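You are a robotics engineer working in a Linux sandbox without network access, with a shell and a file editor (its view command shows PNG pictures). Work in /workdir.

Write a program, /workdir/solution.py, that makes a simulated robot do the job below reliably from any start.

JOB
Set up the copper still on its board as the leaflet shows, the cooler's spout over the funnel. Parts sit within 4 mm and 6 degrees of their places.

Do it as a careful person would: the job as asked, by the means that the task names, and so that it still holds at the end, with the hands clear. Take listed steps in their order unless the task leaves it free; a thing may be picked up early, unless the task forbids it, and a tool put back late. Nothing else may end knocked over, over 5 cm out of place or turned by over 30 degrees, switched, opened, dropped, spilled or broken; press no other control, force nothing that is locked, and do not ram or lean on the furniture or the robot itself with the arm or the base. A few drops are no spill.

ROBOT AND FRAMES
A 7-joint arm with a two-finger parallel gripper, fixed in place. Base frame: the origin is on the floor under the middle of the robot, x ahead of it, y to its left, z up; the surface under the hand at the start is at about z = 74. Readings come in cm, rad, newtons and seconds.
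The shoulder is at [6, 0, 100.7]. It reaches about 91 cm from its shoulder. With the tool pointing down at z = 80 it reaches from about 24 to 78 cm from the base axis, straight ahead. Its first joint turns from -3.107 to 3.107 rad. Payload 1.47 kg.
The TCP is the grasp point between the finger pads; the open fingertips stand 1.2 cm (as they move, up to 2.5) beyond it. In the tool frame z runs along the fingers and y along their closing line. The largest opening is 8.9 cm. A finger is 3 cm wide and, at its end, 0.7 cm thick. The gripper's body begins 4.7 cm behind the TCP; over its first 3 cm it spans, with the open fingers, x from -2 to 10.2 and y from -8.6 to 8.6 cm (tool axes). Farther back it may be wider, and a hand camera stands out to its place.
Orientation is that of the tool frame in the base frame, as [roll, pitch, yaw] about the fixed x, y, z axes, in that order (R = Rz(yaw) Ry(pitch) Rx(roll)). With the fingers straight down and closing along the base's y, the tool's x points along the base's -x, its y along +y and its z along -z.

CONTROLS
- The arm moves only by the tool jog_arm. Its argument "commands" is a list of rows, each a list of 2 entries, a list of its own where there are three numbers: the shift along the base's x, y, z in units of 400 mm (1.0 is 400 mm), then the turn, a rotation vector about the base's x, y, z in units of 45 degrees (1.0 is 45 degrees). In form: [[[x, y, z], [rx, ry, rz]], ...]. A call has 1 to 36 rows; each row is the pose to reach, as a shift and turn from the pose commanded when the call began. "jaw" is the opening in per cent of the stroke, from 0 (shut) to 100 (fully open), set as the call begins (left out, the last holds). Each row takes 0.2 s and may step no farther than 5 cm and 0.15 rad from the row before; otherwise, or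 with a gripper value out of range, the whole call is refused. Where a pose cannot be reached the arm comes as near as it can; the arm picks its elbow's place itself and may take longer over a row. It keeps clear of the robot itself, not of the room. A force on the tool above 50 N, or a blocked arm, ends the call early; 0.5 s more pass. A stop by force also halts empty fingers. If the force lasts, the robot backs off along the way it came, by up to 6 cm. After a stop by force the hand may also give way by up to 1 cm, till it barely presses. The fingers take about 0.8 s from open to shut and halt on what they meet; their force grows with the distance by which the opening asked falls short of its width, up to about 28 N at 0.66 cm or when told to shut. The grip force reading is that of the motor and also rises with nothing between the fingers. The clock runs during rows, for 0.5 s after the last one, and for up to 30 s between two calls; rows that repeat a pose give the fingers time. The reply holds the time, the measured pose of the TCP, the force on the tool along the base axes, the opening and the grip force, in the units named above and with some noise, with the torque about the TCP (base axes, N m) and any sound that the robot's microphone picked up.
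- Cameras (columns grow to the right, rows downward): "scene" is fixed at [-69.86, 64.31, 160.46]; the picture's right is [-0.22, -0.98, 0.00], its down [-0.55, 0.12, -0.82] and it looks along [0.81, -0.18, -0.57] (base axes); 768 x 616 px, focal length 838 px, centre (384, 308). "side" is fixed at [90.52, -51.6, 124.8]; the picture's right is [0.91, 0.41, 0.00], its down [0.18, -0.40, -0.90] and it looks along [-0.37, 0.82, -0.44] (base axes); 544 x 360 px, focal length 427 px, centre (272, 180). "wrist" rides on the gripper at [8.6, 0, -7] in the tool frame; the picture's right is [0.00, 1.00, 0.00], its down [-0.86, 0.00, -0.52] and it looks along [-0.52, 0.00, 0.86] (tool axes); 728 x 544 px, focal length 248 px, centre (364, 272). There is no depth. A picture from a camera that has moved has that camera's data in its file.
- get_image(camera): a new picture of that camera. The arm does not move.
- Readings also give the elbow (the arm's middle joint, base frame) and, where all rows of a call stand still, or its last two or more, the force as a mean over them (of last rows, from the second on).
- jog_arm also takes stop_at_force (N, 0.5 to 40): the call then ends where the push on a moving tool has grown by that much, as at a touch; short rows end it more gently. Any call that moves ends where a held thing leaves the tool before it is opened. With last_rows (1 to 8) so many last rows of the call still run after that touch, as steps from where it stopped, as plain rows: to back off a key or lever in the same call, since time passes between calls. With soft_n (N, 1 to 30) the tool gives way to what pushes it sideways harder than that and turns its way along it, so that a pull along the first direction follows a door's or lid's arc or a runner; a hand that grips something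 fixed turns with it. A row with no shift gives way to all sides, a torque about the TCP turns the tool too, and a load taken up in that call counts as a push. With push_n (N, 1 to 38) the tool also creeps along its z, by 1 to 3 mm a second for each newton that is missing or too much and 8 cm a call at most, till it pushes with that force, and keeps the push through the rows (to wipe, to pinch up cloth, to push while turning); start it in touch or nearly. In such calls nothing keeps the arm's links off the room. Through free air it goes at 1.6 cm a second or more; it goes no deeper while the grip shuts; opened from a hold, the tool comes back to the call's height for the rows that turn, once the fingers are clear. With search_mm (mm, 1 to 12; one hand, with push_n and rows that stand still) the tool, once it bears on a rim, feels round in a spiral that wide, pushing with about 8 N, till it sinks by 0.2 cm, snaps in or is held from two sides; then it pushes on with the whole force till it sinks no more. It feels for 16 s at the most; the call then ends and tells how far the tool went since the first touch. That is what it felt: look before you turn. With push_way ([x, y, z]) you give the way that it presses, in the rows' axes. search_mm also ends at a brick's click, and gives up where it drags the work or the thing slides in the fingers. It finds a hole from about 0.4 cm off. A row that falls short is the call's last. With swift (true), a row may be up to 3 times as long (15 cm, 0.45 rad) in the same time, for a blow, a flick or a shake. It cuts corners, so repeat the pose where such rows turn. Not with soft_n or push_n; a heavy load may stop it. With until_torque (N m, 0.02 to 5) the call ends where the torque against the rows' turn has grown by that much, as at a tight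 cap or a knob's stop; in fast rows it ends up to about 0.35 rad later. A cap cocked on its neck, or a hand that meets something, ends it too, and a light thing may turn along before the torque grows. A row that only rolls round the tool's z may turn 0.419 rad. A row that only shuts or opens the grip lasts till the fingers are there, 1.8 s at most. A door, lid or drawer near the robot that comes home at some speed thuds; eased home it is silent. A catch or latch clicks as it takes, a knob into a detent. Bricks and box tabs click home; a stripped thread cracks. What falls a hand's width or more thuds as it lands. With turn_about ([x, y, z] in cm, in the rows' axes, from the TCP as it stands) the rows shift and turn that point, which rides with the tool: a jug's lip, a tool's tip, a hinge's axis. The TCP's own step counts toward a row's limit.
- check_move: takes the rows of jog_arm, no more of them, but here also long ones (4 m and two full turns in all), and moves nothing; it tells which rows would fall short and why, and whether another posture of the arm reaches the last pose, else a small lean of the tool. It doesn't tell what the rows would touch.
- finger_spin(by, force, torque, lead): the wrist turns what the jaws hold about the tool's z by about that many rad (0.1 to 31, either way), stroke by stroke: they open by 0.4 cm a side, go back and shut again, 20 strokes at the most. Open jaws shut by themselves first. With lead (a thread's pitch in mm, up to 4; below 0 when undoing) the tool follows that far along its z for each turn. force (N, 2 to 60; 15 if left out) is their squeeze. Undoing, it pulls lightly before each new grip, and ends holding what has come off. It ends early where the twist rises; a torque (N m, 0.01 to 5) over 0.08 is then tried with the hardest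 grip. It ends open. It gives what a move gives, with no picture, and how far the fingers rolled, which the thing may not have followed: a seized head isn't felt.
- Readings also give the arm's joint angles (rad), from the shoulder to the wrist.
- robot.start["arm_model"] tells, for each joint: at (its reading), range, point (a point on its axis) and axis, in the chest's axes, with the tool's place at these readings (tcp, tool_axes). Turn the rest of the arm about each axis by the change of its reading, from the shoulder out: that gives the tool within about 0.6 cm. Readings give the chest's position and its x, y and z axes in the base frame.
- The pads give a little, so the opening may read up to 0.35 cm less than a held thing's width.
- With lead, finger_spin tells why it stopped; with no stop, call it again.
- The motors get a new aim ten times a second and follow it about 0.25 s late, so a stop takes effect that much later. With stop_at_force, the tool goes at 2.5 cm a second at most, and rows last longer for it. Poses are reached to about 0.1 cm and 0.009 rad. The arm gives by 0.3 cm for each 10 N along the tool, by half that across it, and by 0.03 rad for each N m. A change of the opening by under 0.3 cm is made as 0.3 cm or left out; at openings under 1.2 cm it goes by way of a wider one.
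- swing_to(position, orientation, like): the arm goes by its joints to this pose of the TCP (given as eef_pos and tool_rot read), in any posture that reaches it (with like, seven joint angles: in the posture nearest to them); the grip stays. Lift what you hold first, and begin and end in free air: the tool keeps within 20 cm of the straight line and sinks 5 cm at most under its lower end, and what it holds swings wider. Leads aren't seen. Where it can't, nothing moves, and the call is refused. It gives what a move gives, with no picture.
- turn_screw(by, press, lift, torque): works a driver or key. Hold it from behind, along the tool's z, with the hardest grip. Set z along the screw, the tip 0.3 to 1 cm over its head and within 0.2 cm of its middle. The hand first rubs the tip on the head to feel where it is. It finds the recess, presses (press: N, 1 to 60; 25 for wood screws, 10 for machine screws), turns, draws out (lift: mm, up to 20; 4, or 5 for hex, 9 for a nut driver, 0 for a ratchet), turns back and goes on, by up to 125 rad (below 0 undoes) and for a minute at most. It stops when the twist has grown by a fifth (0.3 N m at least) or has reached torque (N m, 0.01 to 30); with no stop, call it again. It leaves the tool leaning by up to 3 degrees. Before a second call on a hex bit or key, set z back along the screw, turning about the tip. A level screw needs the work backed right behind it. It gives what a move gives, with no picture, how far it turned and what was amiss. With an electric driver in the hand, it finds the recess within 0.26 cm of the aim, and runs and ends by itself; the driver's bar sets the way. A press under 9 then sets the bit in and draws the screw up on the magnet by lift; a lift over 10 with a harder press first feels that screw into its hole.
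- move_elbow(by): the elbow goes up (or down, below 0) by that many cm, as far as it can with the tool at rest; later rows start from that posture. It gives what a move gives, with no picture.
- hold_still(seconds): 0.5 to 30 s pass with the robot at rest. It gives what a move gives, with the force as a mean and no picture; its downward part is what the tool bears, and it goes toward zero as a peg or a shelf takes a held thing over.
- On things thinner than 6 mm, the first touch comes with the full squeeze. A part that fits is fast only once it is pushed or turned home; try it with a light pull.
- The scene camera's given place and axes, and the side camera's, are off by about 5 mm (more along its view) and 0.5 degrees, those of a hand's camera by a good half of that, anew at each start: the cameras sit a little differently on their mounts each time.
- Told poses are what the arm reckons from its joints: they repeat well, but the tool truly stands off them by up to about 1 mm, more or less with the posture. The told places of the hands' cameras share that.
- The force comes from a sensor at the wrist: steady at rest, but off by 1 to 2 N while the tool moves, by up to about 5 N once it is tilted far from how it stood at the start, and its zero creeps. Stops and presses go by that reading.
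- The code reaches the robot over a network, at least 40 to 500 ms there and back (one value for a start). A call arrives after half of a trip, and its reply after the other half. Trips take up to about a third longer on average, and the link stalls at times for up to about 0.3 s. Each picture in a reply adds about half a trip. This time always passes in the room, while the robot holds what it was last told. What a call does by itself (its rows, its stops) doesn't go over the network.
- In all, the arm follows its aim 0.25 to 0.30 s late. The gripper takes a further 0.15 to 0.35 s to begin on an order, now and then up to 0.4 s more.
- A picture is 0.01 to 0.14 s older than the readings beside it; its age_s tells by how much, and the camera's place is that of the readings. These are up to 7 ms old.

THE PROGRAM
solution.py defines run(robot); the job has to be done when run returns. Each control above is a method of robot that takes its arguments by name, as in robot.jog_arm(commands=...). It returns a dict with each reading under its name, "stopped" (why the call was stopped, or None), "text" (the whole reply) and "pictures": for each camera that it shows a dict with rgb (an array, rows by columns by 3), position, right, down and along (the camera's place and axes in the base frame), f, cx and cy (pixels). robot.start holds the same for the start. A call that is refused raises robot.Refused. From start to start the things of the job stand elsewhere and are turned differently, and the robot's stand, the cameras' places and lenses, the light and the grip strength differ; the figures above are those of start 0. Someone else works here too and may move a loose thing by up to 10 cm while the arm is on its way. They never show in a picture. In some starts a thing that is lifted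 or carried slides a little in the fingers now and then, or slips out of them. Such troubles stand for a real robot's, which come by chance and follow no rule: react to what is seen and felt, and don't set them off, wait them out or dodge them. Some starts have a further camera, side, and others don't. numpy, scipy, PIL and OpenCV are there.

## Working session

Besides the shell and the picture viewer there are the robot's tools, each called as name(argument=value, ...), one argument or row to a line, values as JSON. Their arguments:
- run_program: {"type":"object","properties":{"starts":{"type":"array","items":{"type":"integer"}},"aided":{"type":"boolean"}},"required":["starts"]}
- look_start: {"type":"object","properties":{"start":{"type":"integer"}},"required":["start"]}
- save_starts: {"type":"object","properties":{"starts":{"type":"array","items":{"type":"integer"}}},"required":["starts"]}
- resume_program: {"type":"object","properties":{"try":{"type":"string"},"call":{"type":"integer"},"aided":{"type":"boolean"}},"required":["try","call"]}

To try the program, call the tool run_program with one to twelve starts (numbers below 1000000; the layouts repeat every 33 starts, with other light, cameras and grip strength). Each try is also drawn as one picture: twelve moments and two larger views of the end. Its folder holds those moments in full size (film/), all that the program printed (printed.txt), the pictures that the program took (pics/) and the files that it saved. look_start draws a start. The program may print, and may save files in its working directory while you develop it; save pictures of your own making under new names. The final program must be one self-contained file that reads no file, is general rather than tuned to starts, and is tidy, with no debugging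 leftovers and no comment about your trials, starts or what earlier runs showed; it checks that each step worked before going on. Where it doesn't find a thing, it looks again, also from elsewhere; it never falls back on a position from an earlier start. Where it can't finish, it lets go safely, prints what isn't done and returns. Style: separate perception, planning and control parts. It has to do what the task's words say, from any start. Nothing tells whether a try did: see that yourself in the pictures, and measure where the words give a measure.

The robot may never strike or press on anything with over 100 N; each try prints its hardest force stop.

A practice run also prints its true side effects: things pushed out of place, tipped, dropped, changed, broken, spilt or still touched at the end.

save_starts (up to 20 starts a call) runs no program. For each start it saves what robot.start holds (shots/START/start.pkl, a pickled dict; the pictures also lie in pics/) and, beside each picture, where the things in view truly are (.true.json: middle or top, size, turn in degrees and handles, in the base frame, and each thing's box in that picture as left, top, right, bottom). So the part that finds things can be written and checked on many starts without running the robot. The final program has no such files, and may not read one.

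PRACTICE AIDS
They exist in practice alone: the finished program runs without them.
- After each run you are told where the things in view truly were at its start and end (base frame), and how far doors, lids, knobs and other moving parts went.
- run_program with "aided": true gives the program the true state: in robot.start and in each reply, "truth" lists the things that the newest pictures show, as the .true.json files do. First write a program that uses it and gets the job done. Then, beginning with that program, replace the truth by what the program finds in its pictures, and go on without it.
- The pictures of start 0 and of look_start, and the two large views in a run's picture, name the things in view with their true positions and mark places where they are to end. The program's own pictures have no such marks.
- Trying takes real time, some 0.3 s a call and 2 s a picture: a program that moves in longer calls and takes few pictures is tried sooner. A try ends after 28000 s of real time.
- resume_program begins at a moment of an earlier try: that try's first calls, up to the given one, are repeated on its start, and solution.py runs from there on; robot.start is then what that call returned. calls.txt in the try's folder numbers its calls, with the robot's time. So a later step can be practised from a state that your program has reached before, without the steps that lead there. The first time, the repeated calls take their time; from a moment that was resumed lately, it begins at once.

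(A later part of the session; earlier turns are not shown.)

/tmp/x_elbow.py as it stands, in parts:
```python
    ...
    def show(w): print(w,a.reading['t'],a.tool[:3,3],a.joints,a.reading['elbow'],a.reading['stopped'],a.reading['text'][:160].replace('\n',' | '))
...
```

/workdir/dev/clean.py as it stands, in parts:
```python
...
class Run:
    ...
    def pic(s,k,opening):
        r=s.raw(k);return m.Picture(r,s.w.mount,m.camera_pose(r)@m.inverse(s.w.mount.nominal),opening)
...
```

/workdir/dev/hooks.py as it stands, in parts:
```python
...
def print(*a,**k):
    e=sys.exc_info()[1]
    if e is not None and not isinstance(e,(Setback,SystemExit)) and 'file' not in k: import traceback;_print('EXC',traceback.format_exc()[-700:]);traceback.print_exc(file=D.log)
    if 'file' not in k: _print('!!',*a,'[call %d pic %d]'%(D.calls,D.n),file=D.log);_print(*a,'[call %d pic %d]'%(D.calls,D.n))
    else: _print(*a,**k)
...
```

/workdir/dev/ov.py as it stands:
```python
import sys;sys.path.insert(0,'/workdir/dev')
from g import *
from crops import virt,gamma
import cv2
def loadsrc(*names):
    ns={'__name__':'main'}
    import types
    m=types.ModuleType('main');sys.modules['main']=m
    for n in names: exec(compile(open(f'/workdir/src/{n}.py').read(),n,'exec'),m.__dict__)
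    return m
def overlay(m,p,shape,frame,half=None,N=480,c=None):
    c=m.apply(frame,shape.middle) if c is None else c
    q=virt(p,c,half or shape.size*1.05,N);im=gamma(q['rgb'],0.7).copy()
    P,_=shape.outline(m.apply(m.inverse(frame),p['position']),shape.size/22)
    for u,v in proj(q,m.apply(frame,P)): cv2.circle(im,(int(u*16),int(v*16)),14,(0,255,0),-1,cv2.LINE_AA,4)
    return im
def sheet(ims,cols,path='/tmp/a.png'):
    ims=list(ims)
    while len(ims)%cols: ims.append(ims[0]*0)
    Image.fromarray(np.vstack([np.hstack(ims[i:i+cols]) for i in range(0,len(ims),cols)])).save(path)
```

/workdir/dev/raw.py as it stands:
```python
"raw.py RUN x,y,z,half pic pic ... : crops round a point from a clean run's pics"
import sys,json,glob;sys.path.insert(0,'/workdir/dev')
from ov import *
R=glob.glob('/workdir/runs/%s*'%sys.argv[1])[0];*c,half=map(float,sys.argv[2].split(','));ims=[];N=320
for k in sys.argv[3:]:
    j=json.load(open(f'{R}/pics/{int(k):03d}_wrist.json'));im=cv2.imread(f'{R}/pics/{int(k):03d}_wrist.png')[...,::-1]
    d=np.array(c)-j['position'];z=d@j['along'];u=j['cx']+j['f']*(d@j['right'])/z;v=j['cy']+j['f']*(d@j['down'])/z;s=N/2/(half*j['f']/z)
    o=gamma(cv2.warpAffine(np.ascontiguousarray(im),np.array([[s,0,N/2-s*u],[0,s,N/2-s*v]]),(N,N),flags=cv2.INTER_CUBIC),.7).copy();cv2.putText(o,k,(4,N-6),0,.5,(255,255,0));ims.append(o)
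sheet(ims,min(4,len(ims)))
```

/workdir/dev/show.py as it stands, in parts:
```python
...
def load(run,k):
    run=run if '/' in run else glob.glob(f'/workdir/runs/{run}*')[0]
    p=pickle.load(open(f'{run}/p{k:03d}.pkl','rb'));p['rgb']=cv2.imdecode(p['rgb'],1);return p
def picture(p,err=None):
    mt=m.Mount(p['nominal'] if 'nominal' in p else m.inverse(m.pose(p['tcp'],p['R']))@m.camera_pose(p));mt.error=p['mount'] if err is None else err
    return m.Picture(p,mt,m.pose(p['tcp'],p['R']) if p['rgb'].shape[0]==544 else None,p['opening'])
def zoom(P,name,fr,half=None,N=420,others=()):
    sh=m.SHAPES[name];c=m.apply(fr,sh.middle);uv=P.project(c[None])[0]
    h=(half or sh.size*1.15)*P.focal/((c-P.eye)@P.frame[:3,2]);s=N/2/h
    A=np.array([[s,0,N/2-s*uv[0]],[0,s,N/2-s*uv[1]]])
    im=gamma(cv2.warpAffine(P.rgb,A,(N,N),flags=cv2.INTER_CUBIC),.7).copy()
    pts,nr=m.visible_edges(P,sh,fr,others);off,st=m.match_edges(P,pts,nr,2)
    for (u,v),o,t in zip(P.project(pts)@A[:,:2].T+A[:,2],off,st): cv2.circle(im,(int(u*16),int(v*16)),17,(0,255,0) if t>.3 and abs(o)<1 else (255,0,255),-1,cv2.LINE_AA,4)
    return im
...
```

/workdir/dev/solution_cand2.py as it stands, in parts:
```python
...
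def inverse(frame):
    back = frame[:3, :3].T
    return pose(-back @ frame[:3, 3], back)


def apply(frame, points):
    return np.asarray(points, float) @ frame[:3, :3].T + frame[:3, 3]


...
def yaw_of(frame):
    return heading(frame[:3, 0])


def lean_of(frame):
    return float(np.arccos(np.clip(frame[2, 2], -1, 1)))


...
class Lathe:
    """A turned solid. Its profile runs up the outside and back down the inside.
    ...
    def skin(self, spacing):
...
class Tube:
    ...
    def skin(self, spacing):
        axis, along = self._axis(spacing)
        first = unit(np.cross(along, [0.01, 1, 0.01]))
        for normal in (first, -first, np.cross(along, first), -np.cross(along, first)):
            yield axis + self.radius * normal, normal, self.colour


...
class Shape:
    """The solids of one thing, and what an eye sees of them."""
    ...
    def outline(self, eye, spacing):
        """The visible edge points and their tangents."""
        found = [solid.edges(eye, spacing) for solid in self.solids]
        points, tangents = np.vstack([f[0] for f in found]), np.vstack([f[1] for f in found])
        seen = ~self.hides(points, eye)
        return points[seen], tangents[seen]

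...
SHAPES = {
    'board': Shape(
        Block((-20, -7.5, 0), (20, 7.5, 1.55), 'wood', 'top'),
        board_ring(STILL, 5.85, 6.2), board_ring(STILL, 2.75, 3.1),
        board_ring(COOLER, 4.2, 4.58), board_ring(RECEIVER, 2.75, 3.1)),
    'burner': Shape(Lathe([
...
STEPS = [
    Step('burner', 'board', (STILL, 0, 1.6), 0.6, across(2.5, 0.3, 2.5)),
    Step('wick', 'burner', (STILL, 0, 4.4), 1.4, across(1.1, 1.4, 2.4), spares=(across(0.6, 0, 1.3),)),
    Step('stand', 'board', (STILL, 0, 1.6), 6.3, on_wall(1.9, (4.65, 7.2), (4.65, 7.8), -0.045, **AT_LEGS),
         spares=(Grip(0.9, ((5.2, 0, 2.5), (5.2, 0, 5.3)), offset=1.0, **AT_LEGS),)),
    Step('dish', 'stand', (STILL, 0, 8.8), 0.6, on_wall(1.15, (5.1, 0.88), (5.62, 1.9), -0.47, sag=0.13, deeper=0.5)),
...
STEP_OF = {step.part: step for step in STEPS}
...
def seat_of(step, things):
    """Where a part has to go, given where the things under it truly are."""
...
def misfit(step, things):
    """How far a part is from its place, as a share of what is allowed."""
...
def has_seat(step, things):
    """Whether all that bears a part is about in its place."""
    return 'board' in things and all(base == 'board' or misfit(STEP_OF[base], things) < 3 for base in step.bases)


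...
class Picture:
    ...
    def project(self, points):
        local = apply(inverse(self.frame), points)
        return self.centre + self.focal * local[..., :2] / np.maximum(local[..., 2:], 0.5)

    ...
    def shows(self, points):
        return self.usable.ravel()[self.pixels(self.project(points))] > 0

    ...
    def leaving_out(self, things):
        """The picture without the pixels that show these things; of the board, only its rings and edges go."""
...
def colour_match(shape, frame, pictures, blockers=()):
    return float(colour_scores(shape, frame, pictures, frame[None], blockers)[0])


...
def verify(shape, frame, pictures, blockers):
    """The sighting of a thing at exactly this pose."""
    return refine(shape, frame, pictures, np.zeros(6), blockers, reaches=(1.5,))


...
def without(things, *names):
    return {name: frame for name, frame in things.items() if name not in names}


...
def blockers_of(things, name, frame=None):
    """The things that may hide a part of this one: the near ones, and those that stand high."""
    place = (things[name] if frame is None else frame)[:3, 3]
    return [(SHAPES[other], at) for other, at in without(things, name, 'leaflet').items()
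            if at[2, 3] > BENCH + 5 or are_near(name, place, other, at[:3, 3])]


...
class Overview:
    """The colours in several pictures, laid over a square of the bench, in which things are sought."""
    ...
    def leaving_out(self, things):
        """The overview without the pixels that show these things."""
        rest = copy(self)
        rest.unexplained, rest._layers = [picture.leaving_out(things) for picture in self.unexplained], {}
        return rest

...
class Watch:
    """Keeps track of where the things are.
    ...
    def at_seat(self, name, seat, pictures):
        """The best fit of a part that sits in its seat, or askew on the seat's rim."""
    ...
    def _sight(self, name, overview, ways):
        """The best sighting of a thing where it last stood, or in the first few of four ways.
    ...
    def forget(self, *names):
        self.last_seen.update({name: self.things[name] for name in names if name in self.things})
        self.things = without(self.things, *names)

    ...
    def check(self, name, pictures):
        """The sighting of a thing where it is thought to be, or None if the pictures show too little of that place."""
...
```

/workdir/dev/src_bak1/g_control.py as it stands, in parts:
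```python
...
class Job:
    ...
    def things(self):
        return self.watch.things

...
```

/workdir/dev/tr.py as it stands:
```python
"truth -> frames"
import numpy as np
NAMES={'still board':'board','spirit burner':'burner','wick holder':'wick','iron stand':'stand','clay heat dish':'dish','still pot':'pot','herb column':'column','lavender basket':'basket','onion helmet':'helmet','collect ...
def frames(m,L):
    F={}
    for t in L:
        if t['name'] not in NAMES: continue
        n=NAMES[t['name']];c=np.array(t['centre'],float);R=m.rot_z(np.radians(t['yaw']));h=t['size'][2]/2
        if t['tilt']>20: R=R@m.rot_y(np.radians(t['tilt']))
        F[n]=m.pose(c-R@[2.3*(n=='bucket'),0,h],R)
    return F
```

```bash
cd /workdir; cat > dev/t26.py <<'E'
"coil in its seat vs empty bucket"
import show,glob,re,pickle,sys,numpy as np
m=show.m;np.set_printoptions(suppress=True,precision=2,linewidth=200)
st=m.STEP_OF['coil'];head=m.Shape(m.SHAPES['coil'].solids[2])
for R in sorted(glob.glob('/workdir/runs/029*')+glob.glob('/workdir/runs/030*')):
    n=len(glob.glob(R+'/p[0-9]*.pkl'));out=[]
    for k in range(max(0,n-28),n):
        p=show.load(R,k);th=dict(p['things'])
        if 'bucket' not in th or m.misfit(m.STEP_OF['bucket'],th)>2 or (p['transfer'] and p['transfer'][0]=='coil'): continue
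        seated=m.misfit(st,th)<2;seat=m.seat_of(st,th);P=show.picture(p)
        if not P.shows(m.apply(seat,[[0,0,11],[0,0,6]])).any(): continue
        w=m.Watch.__new__(m.Watch);w.things=m.without(th,'coil',*([p['transfer'][0]] if p['transfer'] else []));w.dim=set()
        s=w.at_seat('coil',seat,[P]);bl=m.blockers_of(w.things,'coil',seat)
        h=m.verify(head,s.frame,[P],bl);c=m.colour_match(head,s.frame,[P],bl)
        w.things['coil']=seat;ck=w.check('coil',[P])
        out.append('%d%s%s %.2f h%.2f/%d c%.2f k%s'%(k,'Y' if seated else 'n','p' if m.misfit(m.STEP_OF['pipe'],th)<2 else '',s.score,h.support,h.count,c,ck and '%.2f'%ck.score))
    print(R[-3:],' | '.join(out),flush=True)
E
OMP_NUM_THREADS=1 python3 dev/t26.py
```

```text
330 45n 0.19 h0.03/121 c0.12 k0.20 | 46n 0.55 h0.00/31 c0.17 kNone | 47n 0.45 h0.00/69 c-0.02 k0.45 | 48n 0.38 h0.14/42 c-0.00 kNone | 51Y 0.52 h0.64/97 c0.42 k0.56 | 52Y 0.57 h0.62/63 c0.36 k0.56 | 53Y 0.76 h0.67/66 c0.38 k0.77 | 54Y 0.59 h0.68/68 c0.31 k0.44 | 56Y 0.25 h0.17/29 c-0.18 kNone | 57Yp 0.60 h0.35/20 c-0.10 kNone | 59Yp 0.40 h0.39/31 c-0.34 kNone | 60Yp 0.48 h0.29/41 c-0.67 kNone | 62Yp 0.68 h0.50/32 c0.09 kNone
331 66n 0.44 h0.07/114 c0.47 k0.28 | 67n 0.69 h0.03/40 c0.37 kNone | 68n 0.49 h0.01/71 c0.31 k0.46 | 69n 0.63 h0.03/36 c0.34 kNone | 72Y 0.55 h0.72/98 c0.27 k0.56 | 73Y 0.74 h0.82/66 c0.24 k0.62 | 74Y 0.71 h0.67/66 c0.36 k0.70 | 75Y 0.63 h0.65/66 c0.33 k0.66 | 78Yp 0.59 h0.44/27 c-0.30 kNone | 81Yp 0.33 h0.35/16 c-0.56 kNone | 83Yp 0.51 h0.59/27 c-0.34 kNone
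336 57Yp 0.52 h0.42/57 c-0.25 kNone | 59Yp 0.46 h0.56/48 c0.05 kNone | 61Yp 0.41 h0.44/59 c-0.23 kNone | 63Yp 0.59 h0.55/47 c0.03 kNone | 65Yp 0.44 h0.44/59 c-0.22 kNone | 67Yp 0.52 h0.62/39 c0.07 kNone | 69Yp 0.34 h0.41/61 c-0.17 kNone | 71Yp 0.51 h0.49/49 c0.09 kNone | 73Yp 0.39 h0.41/59 c-0.29 kNone | 75Yp 0.58 h0.53/49 c0.07 kNone | 77Yp 0.41 h0.43/58 c-0.20 kNone | 79Yp 0.46 h0.52/48 c0.04 kNone | 81Yp 0.44 h0.55/55 c-0.21 kNone | 83Yp 0.49 h0.60/43 c0.05 kNone
337 44n 0.51 h0.11/115 c0.57 k0.25 | 45n 0.52 h0.05/44 c0.58 kNone | 46n 0.58 h0.00/71 c0.52 k0.58 | 47n 0.53 h0.12/26 c0.51 kNone | 50Y 0.65 h0.71/98 c0.22 k0.65 | 53Yp 0.54 h0.48/31 c-0.32 kNone | 56Yp 0.25 h0.35/10 c-0.61 kNone | 58Yp 0.64 h0.38/60 c0.18 kNone
338 46n 0.47 h0.20/142 c0.02 k0.22 | 47n 0.59 h0.03/40 c0.61 kNone | 48n 0.61 h0.04/73 c0.49 k0.61 | 49n 0.60 h0.06/52 c0.29 kNone | 52Y 0.67 h0.83/104 c0.15 k0.69 | 54Y 0.46 h0.21/76 c0.41 k0.34 | 55Y 0.48 h0.30/76 c0.39 k0.37 | 56Yp 0.75 h0.40/17 c-0.55 kNone | 58Yp 0.65 h0.48/33 c0.06 kNone | 59Yp 0.63 h0.28/43 c-0.52 kNone | 61Yp 0.70 h0.53/30 c0.12 kNone
340 44n 0.48 h0.06/128 c0.50 k0.25 | 45n 0.51 h0.09/46 c0.22 kNone | 48Y 0.71 h0.82/100 c0.33 k0.71 | 51Yp 0.52 h0.54/26 c-0.17 kNone | 53Yp 0.64 h0.49/35 c-0.14 kNone | 54Yp 0.32 h0.39/28 c-0.26 kNone | 56Yp 0.39 h0.41/37 c-0.10 kNone
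343 64n 0.67 h0.30/121 c0.38 k0.27 | 65n 0.56 h0.13/71 c0.49 kNone | 66n 0.49 h0.37/87 c0.25 k0.40 | 70Y 0.65 h0.79/96 c0.25 k0.65 | 73Yp 0.65 h0.38/40 c0.13 kNone | 75Yp 0.63 h0.45/33 c0.27 kNone | 76Yp 0.83 h0.65/19 c0.18 kNone | 78Yp 0.64 h0.53/32 c-0.05 kNone
344 44n 0.66 h0.57/115 c-0.16 k0.30 | 45n 0.63 h0.00/53 c0.21 k0.64 | 46n 0.67 h0.32/78 c0.44 k0.53 | 47n 0.53 h0.04/67 c0.06 k0.27 | 50Y 0.68 h0.73/84 c0.31 k0.67 | 53Yp 0.66 h0.31/45 c-0.14 kNone | 55Yp 0.62 h0.70/33 c-0.28 kNone | 56Yp 0.43 h0.48/25 c-0.48 kNone | 57Yp 0.51 h0.15/5 c-0.01 kNone | 58Yp 0.44 h0.50/36 c-0.37 kNone
345 44n 0.71 h0.32/116 c0.41 k0.29 | 45n 0.57 h0.05/41 c0.62 kNone | 46n 0.58 h0.00/71 c0.57 k0.58 | 47n 0.66 h0.06/35 c0.40 kNone | 50Y 0.61 h0.74/98 c0.16 k0.59 | 53Yp 0.45 h0.37/27 c0.02 kNone | 56Yp 0.31 h0.30/12 c-0.47 kNone | 58Yp 0.59 h0.52/29 c-0.05 kNone
346 45n 0.49 h0.28/118 c-0.45 k0.36 | 46n 0.61 h0.00/37 c0.50 kNone | 49Y 0.70 h0.69/98 c0.30 k0.70 | 52Yp 0.27 h0.41/27 c-0.28 kNone | 54Yp 0.51 h0.46/37 c-0.35 kNone | 55Yp 0.39 h0.47/32 c-0.46 kNone | 57Yp 0.65 h0.59/29 c0.07 kNone
349 48n 0.25 h0.03/125 c0.48 k0.23 | 49n 0.64 h0.07/42 c0.51 kNone | 50n 0.59 h0.04/71 c0.52 k0.59 | 51n 0.55 h0.06/33 c0.26 kNone | 54Y 0.63 h0.77/98 c0.23 k0.63 | 57Yp 0.31 h0.37/27 c-0.27 kNone | 62Yp 0.68 h0.55/33 c0.24 kNone
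350 44n 0.63 h0.54/102 c-0.35 k0.24 | 45n 0.63 h0.00/50 c0.46 k0.62 | 46n 0.66 h0.28/81 c0.37 k0.46 | 47n 0.67 h0.32/66 c0.57 k0.32 | 50Y 0.75 h0.85/85 c0.07 k0.74 | 53Yp 0.63 h0.52/33 c-0.25 kNone | 55Yp 0.67 h0.43/44 c-0.32 kNone | 56Yp 0.56 h0.42/31 c-0.26 kNone | 58Yp 0.55 h0.44/36 c0.13 kNone
351 52n 0.44 h0.04/121 c0.24 k0.23 | 53n 0.47 h0.03/40 c0.37 kNone | 54n 0.56 h0.00/70 c0.21 k0.56 | 55n 0.59 h0.09/22 c0.02 kNone | 58Y 0.60 h0.70/97 c0.43 k0.59 | 60Y 0.47 h0.34/70 c0.39 k0.42 | 61Yp 0.86 h0.35/9 c0.00 kNone | 63Yp -0.05 h0.00/6 c-0.50 kNone | 64Yp 0.69 h0.26/23 c-0.34 kNone | 66Yp 0.59 h0.34/47 c-0.35 kNone
352 45n 0.45 h0.06/126 c0.39 k0.22 | 46n 0.44 h0.00/58 c0.02 k0.43 | 47n 0.48 h0.00/67 c0.07 k0.48 | 48n 0.26 h0.03/67 c-0.08 k0.29 | 51Y 0.66 h0.82/85 c0.27 k0.68 | 54Yp 0.65 h0.41/29 c-0.13 kNone | 56Yp 0.36 h0.61/33 c-0.48 kNone | 57Yp 0.50 h0.42/31 c-0.35 kNone | 58Yp 0.55 h0.65/20 c-0.05 kNone | 59Yp 0.64 h0.50/38 c-0.20 kNone
358 48n 0.46 h0.10/122 c0.52 k0.27 | 49n 0.53 h0.05/44 c0.42 kNone | 50n 0.58 h0.00/70 c0.40 k0.59 | 54Y 0.73 h0.81/97 c0.13 k0.73 | 57Yp 0.75 h0.34/47 c0.05 kNone | 59Yp 0.02 h0.00/6 c-0.21 kNone | 60Yp 0.28 h0.20/13 c-0.61 kNone | 62Yp 0.44 h0.48/31 c-0.15 kNone
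359 44n 0.50 h0.08/123 c0.46 k0.26 | 45n 0.59 h0.03/40 c0.49 k0.59 | 46n 0.59 h0.27/79 c0.49 k0.48 | 47n 0.49 h0.03/70 c0.42 k0.31 | 50Y 0.67 h0.81/98 c0.31 k0.66 | 53Yp 0.54 h0.32/31 c-0.26 kNone | 55Yp -0.01 h0.10/5 c-0.39 kNone | 56Yp 0.51 h0.33/57 c-0.58 kNone | 58Yp 0.39 h0.48/29 c-0.40 kNone
361 44n 0.53 h0.07/111 c0.57 k0.27 | 45n 0.58 h0.00/40 c0.60 k0.54 | 46n 0.64 h0.31/78 c0.52 k0.45 | 47n 0.57 h0.29/63 c0.58 k0.36 | 50Y 0.65 h0.78/96 c0.15 k0.66 | 53Yp 0.52 h0.31/32 c-0.28 kNone | 55Yp 0.39 h0.13/47 c-0.38 kNone | 56Yp 0.63 h0.68/53 c-0.20 kNone | 58Yp 0.60 h0.38/32 c0.03 kNone
369 45n 0.64 h0.31/121 c0.52 k0.26 | 46n 0.53 h0.07/44 c0.46 kNone | 47n 0.60 h0.00/71 c0.34 k0.60 | 51Y 0.64 h0.77/98 c0.23 k0.65 | 54Yp 0.51 h0.52/25 c-0.08 kNone | 57Yp 0.49 h0.50/14 c-0.69 kNone | 59Yp 0.40 h0.48/29 c-0.31 kNone
```

```bash
cd /workdir; cat > dev/t27.py <<'E'
"empty seat vs seated, all parts"
import show,glob,re,pickle,sys,numpy as np,collections
m=show.m;np.set_printoptions(suppress=True,precision=2,linewidth=200)
res=collections.defaultdict(list)
runs=sorted(glob.glob('/workdir/runs/029*')+glob.glob('/workdir/runs/030*'))[int(sys.argv[1])::int(sys.argv[2])]
only=sys.argv[3:]
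for R in runs:
    n=len(glob.glob(R+'/p[0-9]*.pkl'));ps=[show.load(R,k) for k in range(n)]
    for k,p in enumerate(ps):
        th=dict(p['things'])
        if 'board' not in th or p['transfer'] or any(s.part not in th for s in m.STEPS): continue
        P=None
        for st in m.STEPS:
            if not m.has_seat(st,th) or (only and st.part not in only): continue
            mf=m.misfit(st,th);seated=mf<1.5
            if 1.5<=mf<15: continue
            if seated and any(o.base==st.part and m.misfit(o,th)<2 for o in m.STEPS): continue
            seat=m.seat_of(st,th);P=P or show.picture(p);sh=m.SHAPES[st.part]
            if P.shows(m.apply(seat,sh.skin(1.0)[0])).mean()<.5 or np.linalg.norm(P.eye-seat[:3,3])>40: continue
            if sum(r[0]==R[-3:] for r in res[st.part,seated])>=(2 if seated else 4): continue
            w=m.Watch.__new__(m.Watch);w.things=m.without(th,st.part);w.dim=set()
            s=w.at_seat(st.part,seat,[P]);w.things[st.part]=seat;ck=w.check(st.part,[P])
            res[st.part,seated].append((R[-3:],k,s.score,s.count,m.misfit(st,{**th,st.part:s.frame}),ck and max(ck.score,ck.support)))
pickle.dump(dict(res),open('/tmp/t27_%s.pkl'%sys.argv[1],'wb'))
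E
cat > dev/t27r.py <<'E'
import pickle,numpy as np,glob,collections
np.set_printoptions(suppress=True,precision=2,linewidth=200)
res=collections.defaultdict(list)
for f in glob.glob('/tmp/t27_*.pkl'):
    for k,v in pickle.load(open(f,'rb')).items(): res[k]+=v
for n in 'burner wick stand dish pot column basket helmet flask funnel pedestal bucket coil pipe thermometer'.split():
    for s in (False,True):
        v=res[n,s]
        if v:
            c=[r[5] for r in v if r[5] is not None] or [0]
            print('%-11s'%n,'seated' if s else 'empty ',len(v),np.percentile([r[2] for r in v],[0,10,50,90,100]),'fits&>.47:',sum(r[2]>.47 and r[4]<1 for r in v),'>.47:',sum(r[2]>.47 for r in v),'check',np.percentile(c,[0,10,50,90,100]),[r[:2] for r in sorted(v,key=lambda r:r[2]*(1 if s else -1))[:2]])
E
time (OMP_NUM_THREADS=1 python3 dev/t27.py 0 4 & OMP_NUM_THREADS=1 python3 dev/t27.py 1 4; wait); python3 dev/t27r.py
```

```text
burner      empty  8 [0.14 0.23 0.39 0.54 0.56] fits&>.47: 0 >.47: 2 check [0.16 0.24 0.35 0.41 0.43] [('351', 8), ('330', 8)]
burner      seated 13 [0.72 0.77 0.87 0.93 0.93] fits&>.47: 12 >.47: 13 check [0.76 0.8  0.89 0.94 0.95] [('331', 18), ('330', 10)]
wick        empty  15 [0.22 0.41 0.6  0.68 0.71] fits&>.47: 0 >.47: 12 check [0.12 0.17 0.26 0.37 0.42] [('369', 10), ('345', 10)]
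wick        seated 20 [0.61 0.63 0.8  0.87 0.88] fits&>.47: 19 >.47: 20 check [0.61 0.62 0.8  0.86 0.88] [('330', 17), ('369', 14)]
stand       empty  29 [-0.15 -0.13 -0.09 -0.06  0.01] fits&>.47: 0 >.47: 0 check [0.12 0.13 0.18 0.22 0.24] [('352', 8), ('346', 13)]
stand       seated 10 [0.68 0.69 0.75 0.78 0.79] fits&>.47: 10 >.47: 10 check [0.69 0.74 0.76 0.8  0.85] [('331', 39), ('352', 16)]
dish        empty  10 [-0.18 -0.16 -0.09 -0.04 -0.02] fits&>.47: 0 >.47: 0 check [0.07 0.08 0.11 0.12 0.12] [('352', 16), ('361', 16)]
dish        seated 10 [1.07 1.09 1.13 1.16 1.17] fits&>.47: 10 >.47: 10 check [1.07 1.09 1.13 1.16 1.17] [('331', 42), ('338', 20)]
pot         empty  10 [0.15 0.17 0.38 0.68 0.7 ] fits&>.47: 0 >.47: 5 check [0.12 0.14 0.2  0.22 0.23] [('345', 20), ('369', 20)]
pot         seated 10 [0.97 1.01 1.03 1.09 1.1 ] fits&>.47: 10 >.47: 10 check [0.97 1.   1.03 1.08 1.1 ] [('330', 24), ('346', 23)]
column      empty  10 [0.15 0.15 0.19 0.24 0.26] fits&>.47: 0 >.47: 0 check [0.22 0.22 0.25 0.26 0.29] [('338', 23), ('352', 24)]
column      seated 10 [0.84 0.93 0.99 1.07 1.07] fits&>.47: 10 >.47: 10 check [0.85 0.93 1.   1.07 1.07] [('330', 27), ('352', 27)]
basket      empty  10 [-0.14 -0.14 -0.07 -0.01  0.01] fits&>.47: 0 >.47: 0 check [0.09 0.09 0.16 0.18 0.18] [('345', 26), ('346', 26)]
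basket      seated 20 [0.   0.   0.33 0.83 0.88] fits&>.47: 10 >.47: 10 check [0.67 0.69 0.8  0.84 0.87] [('330', 33), ('338', 32)]
helmet      empty  20 [-0.1  -0.06  0.04  0.11  0.15] fits&>.47: 0 >.47: 0 check [0.06 0.08 0.11 0.16 0.18] [('338', 29), ('338', 26)]
helmet      seated 20 [0.69 0.9  1.   1.08 1.09] fits&>.47: 20 >.47: 20 check [0.78 0.95 0.99 1.07 1.08] [('330', 45), ('330', 33)]
flask       empty  25 [-0.16 -0.14  0.05  0.54  0.73] fits&>.47: 1 >.47: 6 check [0.08 0.08 0.14 0.35 0.48] [('331', 17), ('346', 13)]
flask       seated 12 [0.75 0.78 0.85 0.91 1.02] fits&>.47: 12 >.47: 12 check [0.75 0.77 0.85 0.93 1.02] [('351', 36), ('351', 41)]
funnel      empty  13 [-0.18 -0.16 -0.07  0.41  0.57] fits&>.47: 0 >.47: 2 check [0.09 0.09 0.17 0.2  0.24] [('338', 37), ('346', 35)]
funnel      seated 20 [0.74 0.97 1.08 1.12 1.15] fits&>.47: 20 >.47: 20 check [0.73 0.96 1.08 1.12 1.15] [('351', 46), ('351', 49)]
pedestal    empty  40 [-0.14 -0.12 -0.07  0.05  0.2 ] fits&>.47: 0 >.47: 0 check [0.11 0.13 0.17 0.24 0.31] [('345', 16), ('369', 16)]
pedestal    seated 17 [0.83 0.92 1.   1.16 1.19] fits&>.47: 17 >.47: 17 check [0.91 0.93 1.04 1.16 1.19] [('331', 64), ('345', 42)]
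bucket      empty  10 [-0.02 -0.01  0.06  0.15  0.18] fits&>.47: 0 >.47: 0 check [0.07 0.08 0.18 0.27 0.31] [('345', 41), ('330', 42)]
bucket      seated 20 [0.91 0.92 1.02 1.1  1.13] fits&>.47: 20 >.47: 20 check [0.9  0.91 1.02 1.08 1.13] [('330', 45), ('330', 46)]
coil        empty  36 [0.19 0.44 0.56 0.64 0.71] fits&>.47: 16 >.47: 28 check [0.2  0.22 0.36 0.58 0.61] [('345', 44), ('331', 67)]
coil        seated 20 [0.27 0.5  0.62 0.74 0.86] fits&>.47: 17 >.47: 18 check [0.56 0.57 0.65 0.71 0.72] [('346', 52), ('345', 53)]
pipe        empty  8 [0.08 0.13 0.29 0.41 0.51] fits&>.47: 0 >.47: 1 check [0.19 0.21 0.33 0.38 0.38] [('330', 53), ('361', 50)]
pipe        seated 10 [0.75 0.76 0.83 0.9  0.92] fits&>.47: 10 >.47: 10 check [0.81 0.81 0.86 0.91 0.93] [('338', 56), ('331', 78)]
thermometer empty  10 [-0.15 -0.14 -0.09  0.13  0.52] fits&>.47: 0 >.47: 1 check [0.02 0.07 0.12 0.19 0.26] [('351', 61), ('338', 56)]
thermometer seated 20 [0.58 0.7  0.84 0.97 1.02] fits&>.47: 20 >.47: 20 check [0.57 0.62 0.85 0.96 1.02] [('330', 60), ('330', 62)]
real	3m16.896s
user	6m9.652s
sys	0m11.627s
```

```bash
cd /workdir; cat dev/ed.py; cat > dev/t28.py <<'E'
import show,sys,pickle,glob,numpy as np,cv2
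from ov import sheet
m=show.m
ims=[]
for run,k,name in [('369',10,'wick'),('345',10,'wick'),('345',20,'pot'),('331',17,'flask'),('346',13,'flask'),('338',37,'funnel'),('351',8,'burner'),('345',44,'coil')]:
    R=glob.glob('/workdir/runs/0[23][09]_start'+run)[0];p=show.load(R,k);P=show.picture(p);th=p['things'];seat=m.seat_of(m.STEP_OF[name],th)
    w=m.Watch.__new__(m.Watch);w.things=m.without(th,name);w.dim=set();s=w.at_seat(name,seat,[P])
    im=show.zoom(P,name,s.frame,m.SHAPES[name].size*1.6,320,m.blockers_of(w.things,name,seat));cv2.putText(im,'%s %.2f %.2f n%d'%(name,s.support,s.colour,s.count),(4,312),0,.5,(255,255,0));ims.append(im)
sheet(ims,4)
E
OMP_NUM_THREADS=1 python3 dev/t28.py
```

```text
import re
def sub(f,a,b,n=1):
    p='/workdir/src/'+f+'.py';s=open(p).read()
    assert s.count(a)>=1,(f,a[:60])
    assert n==0 or s.count(a)==n,(f,a[:60],s.count(a))
    open(p,'w').write(s.replace(a,b))
def cut(f,a,b,new=''):
    "replace from the start of a up to (not incl.) b"
    p='/workdir/src/'+f+'.py';s=open(p).read();i=s.index(a);j=s.index(b,i) if b else len(s)
    open(p,'w').write(s[:i]+new+s[j:]);return s[i:j]
```

View /tmp/a.png

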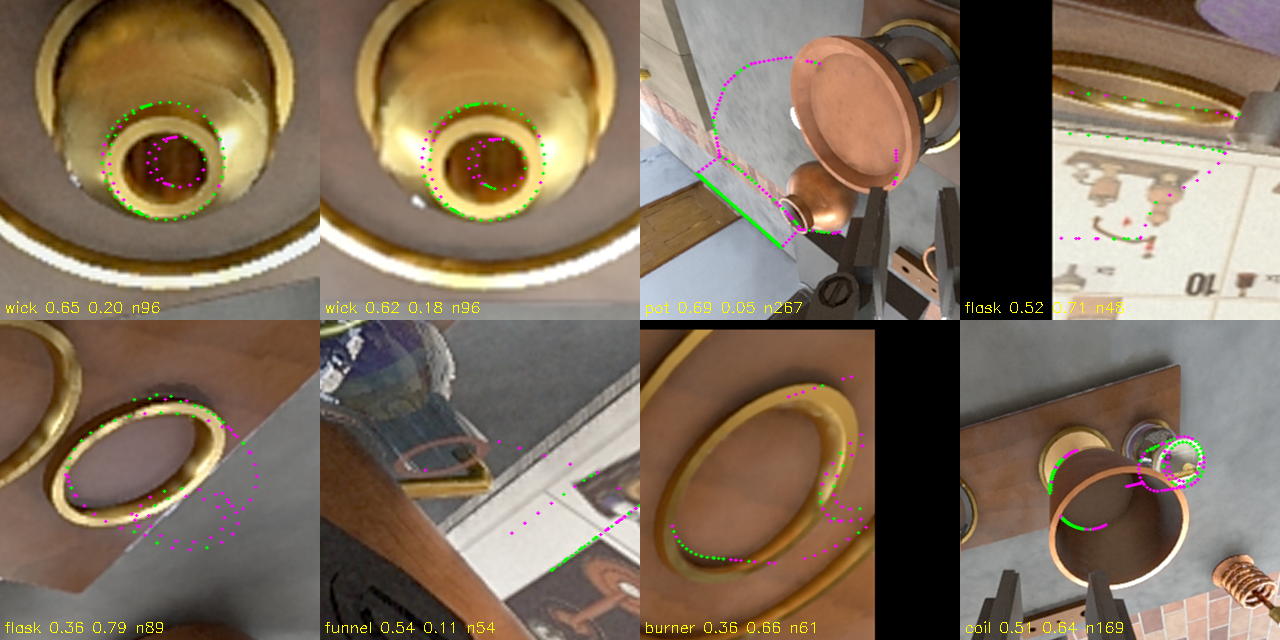

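```bash
cd /workdir; cat > dev/t29.py <<'E'
"explain-away test: own support after masking the bases' edges"
import show,glob,re,pickle,sys,numpy as np,collections,cv2,copy
m=show.m;np.set_printoptions(suppress=True,precision=2,linewidth=200)
res=collections.defaultdict(list)
for f in glob.glob('/tmp/t27_*.pkl'):
    for k,v in pickle.load(open(f,'rb')).items(): res[k]+=v
def bare(P,things,width):
    rest=copy.copy(P);rest.usable=P.usable.copy()
    for n,fr in things.items():
        pts,tg=m.SHAPES[n].outline(m.apply(m.inverse(fr),P.eye),.3)
        seg=np.stack([P.project(m.apply(fr,pts+s*tg)) for s in(-.17,.17)],1)
        cv2.polylines(rest.usable,np.int32(np.round(seg)),False,0,width)
    return rest
head=m.Shape(m.SHAPES['coil'].solids[2])
for name in sys.argv[1:]:
  for seated in (False,True):
    out=[]
    for run,k,sc,*_ in res[name,seated]:
        if sc<.4: continue
        p=show.load(glob.glob('/workdir/runs/0[23][09]_start'+run)[0],k);P=show.picture(p);th=p['things'];st=m.STEP_OF[name];seat=m.seat_of(st,th)
        w=m.Watch.__new__(m.Watch);w.things=m.without(th,name);w.dim=set();s=w.at_seat(name,seat,[P]);bl=m.blockers_of(w.things,name,seat)
        near={n:f for n,f in w.things.items() if n in st.bases or (name=='coil' and n in('funnel','pedestal'))}
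        o=m.verify(head if name=='coil' else m.SHAPES[name],s.frame,[bare(P,near,3)],bl)
        out.append('%.2f>%.2f(%d/%d)c%.1f'%(s.support,o.support,o.count,s.count,s.colour))
    print(name,seated,' '.join(out),flush=True)
E
(OMP_NUM_THREADS=1 python3 dev/t29.py wick coil > /tmp/o1 & OMP_NUM_THREADS=1 python3 dev/t29.py thermometer basket pot funnel pipe >/tmp/o2; wait); cat /tmp/o1 /tmp/o2
```

```text
wick False 0.54>0.38(40/83)c0.3 0.63>0.70(53/95)c0.1 0.62>0.60(45/96)c0.2 0.60>0.51(43/96)c0.2 0.56>0.24(38/100)c0.2 0.30>0.15(33/50)c0.4 0.54>0.24(29/83)c0.2 0.33>0.22(27/58)c0.2 0.36>0.15(34/58)c0.5 0.43>0.47(36/100)c0.2 0.46>0.48(31/95)c0.1 0.68>0.45(22/50)c-0.1 0.46>0.40(53/76)c0.3 0.65>0.55(42/96)c0.2
wick True 0.64>0.30(12/80)c0.5 0.40>0.48(21/70)c0.7 0.69>0.40(15/86)c0.5 0.43>0.40(30/47)c0.7 0.52>0.40(17/81)c0.6 0.65>0.45(14/68)c0.5 0.66>0.60(18/79)c0.5 0.63>0.25(10/73)c0.6 0.62>0.55(16/79)c0.4 0.57>0.52(31/49)c0.6 0.69>0.35(14/81)c0.5 0.57>0.67(27/46)c0.7 0.73>0.40(12/84)c0.5 0.59>0.61(31/49)c0.7 0.68>0.30(10/80)c0.5 0.60>0.55(14/72)c0.7 0.72>0.45(15/79)c0.5 0.54>0.48(21/70)c0.5 0.70>0.50(14/81)c0.6 0.41>0.44(27/44)c0.7
coil False 0.42>0.00(17/55)c0.5 0.38>0.00(49/109)c0.3 0.34>0.18(120/196)c0.4 0.38>0.00(25/61)c0.7 0.44>0.02(51/111)c0.6 0.44>0.06(32/81)c0.5 0.51>0.17(42/169)c0.6 0.37>0.00(30/57)c0.7 0.41>0.00(52/113)c0.6 0.52>0.05(19/62)c0.5 0.30>0.01(92/151)c0.5 0.30>0.00(28/57)c0.6 0.44>0.00(45/114)c0.4 0.47>0.05(13/45)c0.4 0.32>0.01(86/157)c0.7 0.38>0.00(26/81)c0.7 0.42>0.07(30/122)c0.7 0.37>0.15(14/107)c0.7 0.25>0.00(81/158)c0.6 0.54>0.00(23/80)c0.5 0.38>0.00(50/112)c0.4 0.49>0.05(21/71)c0.5 0.30>0.01(97/176)c0.6 0.38>0.06(33/61)c0.4 0.33>0.29(112/136)c0.5 0.42>0.00(20/62)c0.6 0.28>0.01(98/169)c0.6 0.36>0.00(33/105)c0.3 0.35>0.00(38/99)c0.4 0.47>0.26(62/180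)c0.6 0.34>0.03(29/59)c0.7 0.45>0.00(52/119)c0.5 0.43>0.00(11/42)c0.6
coil True 0.52>0.67(81/104)c0.0 0.56>0.61(33/90)c0.0 0.67>0.87(87/109)c0.0 0.76>0.20(8/38)c-0.0 0.64>0.83(76/112)c-0.1 0.40>0.20(13/25)c0.2 0.61>0.74(82/106)c-0.0 0.83>0.35(9/29)c0.1 0.69>0.88(80/106)c-0.1 0.48>0.35(20/27)c0.1 0.60>0.81(83/109)c-0.2 0.75>0.81(37/81)c-0.0 0.72>0.86(84/111)c-0.0 0.56>0.60(19/25)c-0.1 0.68>0.75(81/107)c0.1 0.70>0.88(58/142)c-0.1 0.64>0.40(18/47)c0.0 0.66>0.82(85/108)c-0.1 0.48>0.25(12/25)c0.1
thermometer False 0.60>0.62(48/60)c-0.3
thermometer True 0.42>0.40(86/115)c0.5 0.52>0.54(104/124)c0.6 0.70>0.66(82/115)c0.5 0.82>0.82(107/133)c0.6 0.71>0.70(92/119)c0.6 0.70>0.65(104/129)c0.6 0.61>0.62(96/117)c0.6 0.67>0.65(103/125)c0.5 0.74>0.72(94/117)c0.5 0.79>0.78(104/127)c0.5 0.66>0.71(96/119)c0.6 0.53>0.47(76/104)c0.6 0.78>0.77(91/116)c0.6 0.69>0.67(111/133)c0.6 0.63>0.60(84/115)c0.6 0.86>0.86(101/126)c0.5 0.58>0.57(95/117)c0.5 0.61>0.59(106/127)c0.5 0.73>0.71(94/119)c0.6 0.54>0.47(75/104)c0.6
basket False 
basket True 0.56>0.70(91/123)c0.3 0.68>0.61(100/156)c0.4 0.72>0.80(92/107)c0.4 0.73>0.71(87/108)c0.4 0.69>0.69(85/102)c0.3 0.68>0.67(126/149)c0.4 0.66>0.68(106/154)c0.4 0.60>0.65(91/122)c0.4 0.77>0.76(85/100)c0.4 0.71>0.76(88/106)c0.3
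pot False 0.69>0.72(257/267)c0.1 0.63>0.63(231/238)c-0.0 0.63>0.65(266/270)c0.0 0.46>0.49(257/263)c0.2 0.66>0.67(248/251)c0.1
pot True 0.87>0.90(199/252)c0.4 0.85>0.90(204/263)c0.6 0.86>0.89(206/263)c0.6 0.90>0.93(195/255)c0.5 0.86>0.89(195/253)c0.6 0.89>0.95(203/258)c0.4 0.96>0.97(204/259)c0.5 0.85>0.92(199/256)c0.5 0.94>0.94(190/251)c0.4 0.92>0.94(196/253)c0.6
funnel False 0.54>0.51(53/54)c0.1 0.77>0.77(66/148)c-0.9
funnel True 0.95>0.96(114/147)c0.4 0.97>0.96(102/129)c0.4 0.97>0.97(125/159)c0.5 0.97>0.98(110/136)c0.5 0.94>0.94(128/156)c0.4 0.93>0.92(115/146)c0.4 0.63>0.61(108/109)c0.4 0.79>0.78(122/140)c0.4 0.94>0.93(114/147)c0.5 0.90>0.94(111/131)c0.7 0.97>0.97(120/151)c0.3 0.93>0.94(103/130)c0.5 0.97>0.97(124/157)c0.3 0.93>0.94(111/135)c0.5 0.97>0.98(125/153)c0.4 0.94>0.94(108/130)c0.6 0.90>0.92(117/149)c0.2 0.95>0.95(113/134)c0.4 0.97>0.98(121/151)c0.6 0.91>0.97(66/89)c0.5
pipe False 0.35>0.34(102/140)c0.5
pipe True 0.60>0.68(117/209)c0.7 0.59>0.62(147/227)c0.5 0.68>0.77(149/222)c0.7 0.53>0.54(147/225)c0.8 0.68>0.74(148/228)c0.6 0.60>0.65(147/225)c0.6 0.71>0.82(149/224)c0.6 0.71>0.83(142/222)c0.7 0.70>0.80(147/223)c0.6 0.60>0.72(145/224)c0.7
```

```bash
cd /workdir; python3 - <<'E'
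s=open('dev/t29.py').read()
s=s.replace("o=m.verify(head if name=='coil' else m.SHAPES[name],s.frame,[bare(P,near,3)],bl)","T=head if name=='coil' else tip;o=m.verify(T,s.frame,[P],bl);s.colour=m.colour_match(T,s.frame,[P],bl)")
s=s.replace("for name in sys.argv","tip=m.Shape(m.Lathe([(0,2.6,None),(0.42, 2.6, 'cotton', 'e'), (0.44, 3.42, 'cotton', 'e'), (0, 3.5, None)]))\nfor name in sys.argv")
open('dev/t30.py','w').write(s)
E
(OMP_NUM_THREADS=1 python3 dev/t30.py wick > /tmp/o1 & OMP_NUM_THREADS=1 python3 dev/t30.py coil >/tmp/o2; wait); cat /tmp/o1 /tmp/o2
```

```text
wick False 0.54>0.63(30/83)c-0.7 0.63>0.29(34/95)c-0.7 0.62>0.35(34/96)c-0.8 0.60>0.48(33/96)c-0.8 0.56>0.26(35/100)c-0.8 0.30>0.25(17/50)c-0.8 0.54>0.33(33/83)c-0.7 0.33>0.05(20/58)c-0.8 0.36>0.20(20/58)c-0.5 0.43>0.06(36/100)c-0.4 0.46>0.06(34/95)c-0.8 0.68>0.25(16/50)c-0.7 0.46>0.26(27/76)c-0.8 0.65>0.17(35/96)c-0.8
wick True 0.64>0.43(28/80)c0.4 0.40>0.32(22/70)c0.4 0.69>0.55(29/86)c0.3 0.43>0.25(17/47)c0.4 0.52>0.25(28/81)c0.4 0.65>0.46(26/68)c0.2 0.66>0.41(27/79)c0.3 0.63>0.54(24/73)c0.5 0.62>0.48(27/79)c0.2 0.57>0.30(17/49)c0.4 0.69>0.64(28/81)c0.2 0.57>0.40(16/46)c0.4 0.73>0.62(29/84)c0.1 0.59>0.35(16/49)c0.3 0.68>0.50(28/80)c0.2 0.60>0.50(24/72)c0.5 0.72>0.59(27/79)c0.2 0.54>0.21(24/70)c0.1 0.70>0.57(28/81)c0.2 0.41>0.40(17/44)c0.4
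coil False 0.42>0.00(31/55)c0.2 0.38>0.00(69/109)c-0.0 0.34>0.20(142/196)c0.0 0.38>0.03(40/61)c0.6 0.44>0.04(73/111)c0.5 0.44>0.06(52/81)c0.3 0.51>0.32(116/169)c0.4 0.37>0.05(41/57)c0.6 0.41>0.00(71/113)c0.6 0.52>0.06(35/62)c0.4 0.30>0.04(121/151)c0.2 0.30>0.03(40/57)c0.4 0.44>0.00(70/114)c0.2 0.47>0.09(22/45)c0.0 0.32>0.07(111/157)c0.6 0.38>0.00(40/81)c0.6 0.42>0.31(78/122)c0.5 0.37>0.29(63/107)c0.6 0.25>0.07(114/158)c0.5 0.54>0.03(40/80)c0.4 0.38>0.01(71/112)c0.3 0.49>0.03(36/71)c0.3 0.30>0.06(128/176)c0.5 0.38>0.09(46/61)c0.2 0.33>0.28(118/136)c-0.4 0.42>0.00(37/62)c0.5 0.28>0.06(126/169)c0.4 0.36>0.00(58/105)c0.0 0.35>0.00(67/99)c0.1 0.47>0.31(121/180)c0.5 0.34>0.07(44/59)c0.5 0.45>0.00(71/119)c0.3 0.43>0.00(20/42)c0.4
coil True 0.52>0.64(97/104)c0.4 0.56>0.62(63/90)c0.4 0.67>0.83(104/109)c0.2 0.76>0.40(17/38)c-0.5 0.64>0.74(98/112)c0.2 0.40>0.37(27/25)c0.0 0.61>0.70(97/106)c0.4 0.83>0.35(9/29)c0.0 0.69>0.78(96/106)c0.1 0.48>0.31(32/27)c-0.3 0.60>0.72(98/109)c0.3 0.75>0.82(66/81)c0.2 0.72>0.82(100/111)c0.3 0.56>0.54(26/25)c-0.2 0.68>0.69(98/107)c0.3 0.70>0.82(85/142)c0.3 0.64>0.41(29/47)c-0.1 0.66>0.77(98/108)c0.2 0.48>0.52(25/25)c-0.1
```

```bash
cd /workdir; cat > dev/t31.py <<'E'
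from clean import *
import show,time;show.m=m
r=Run('031_start1022');w=r.w
P=[r.pic(k,0) for k in (217,219,221)]
for s in m.STEPS[:12]: w.things[s.part]=m.seat_of(s,w.things)
print('coil start',w.things['coil'][:3,3],'cradle',w.things['cradle'][:3,3],np.degrees(m.yaw_of(w.things['cradle'])))
w.forget('coil','pipe')
for ks in ((251,253,255,259,261,263,267,271),(251,253,255,259,261,263,267,271,283,285,287,291,296,298,300,303,307,310)):
    P=[r.pic(k,3.6) for k in ks];t=time.time()
    ov=m.Overview(P,np.array([50,-35,74.]),66).leaving_out(m.without(w.things,'rack'))
    s=w._sight('coil',ov,4);print(s.score,s.support,s.colour,s.frame is not None and (m.apply(s.frame,m.SHAPES['coil'].middle),np.degrees(m.lean_of(s.frame))),time.time()-t)
E
OMP_NUM_THREADS=1 python3 dev/t31.py; python3 dev/raw.py 031_start1022 43.2,-70.2,77.8,13 007 209 217 228 251 263 307 310
```

```text
coil start [ 33.79 -60.61  74.  ] cradle [ 47.4  -70.96  74.39] 179.6045840101272
0.5028071843132285 0.3615023474178404 0.4710161229846269 (array([ 42.91, -66.71,  79.65]), np.float64(28.07726687285238)) 40.65765857696533
0.3159366754617414 0.2559366754617414 0.2 (array([ 58.37, -40.85,  81.39]), np.float64(1.0552176934640212)) 44.20081329345703
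```

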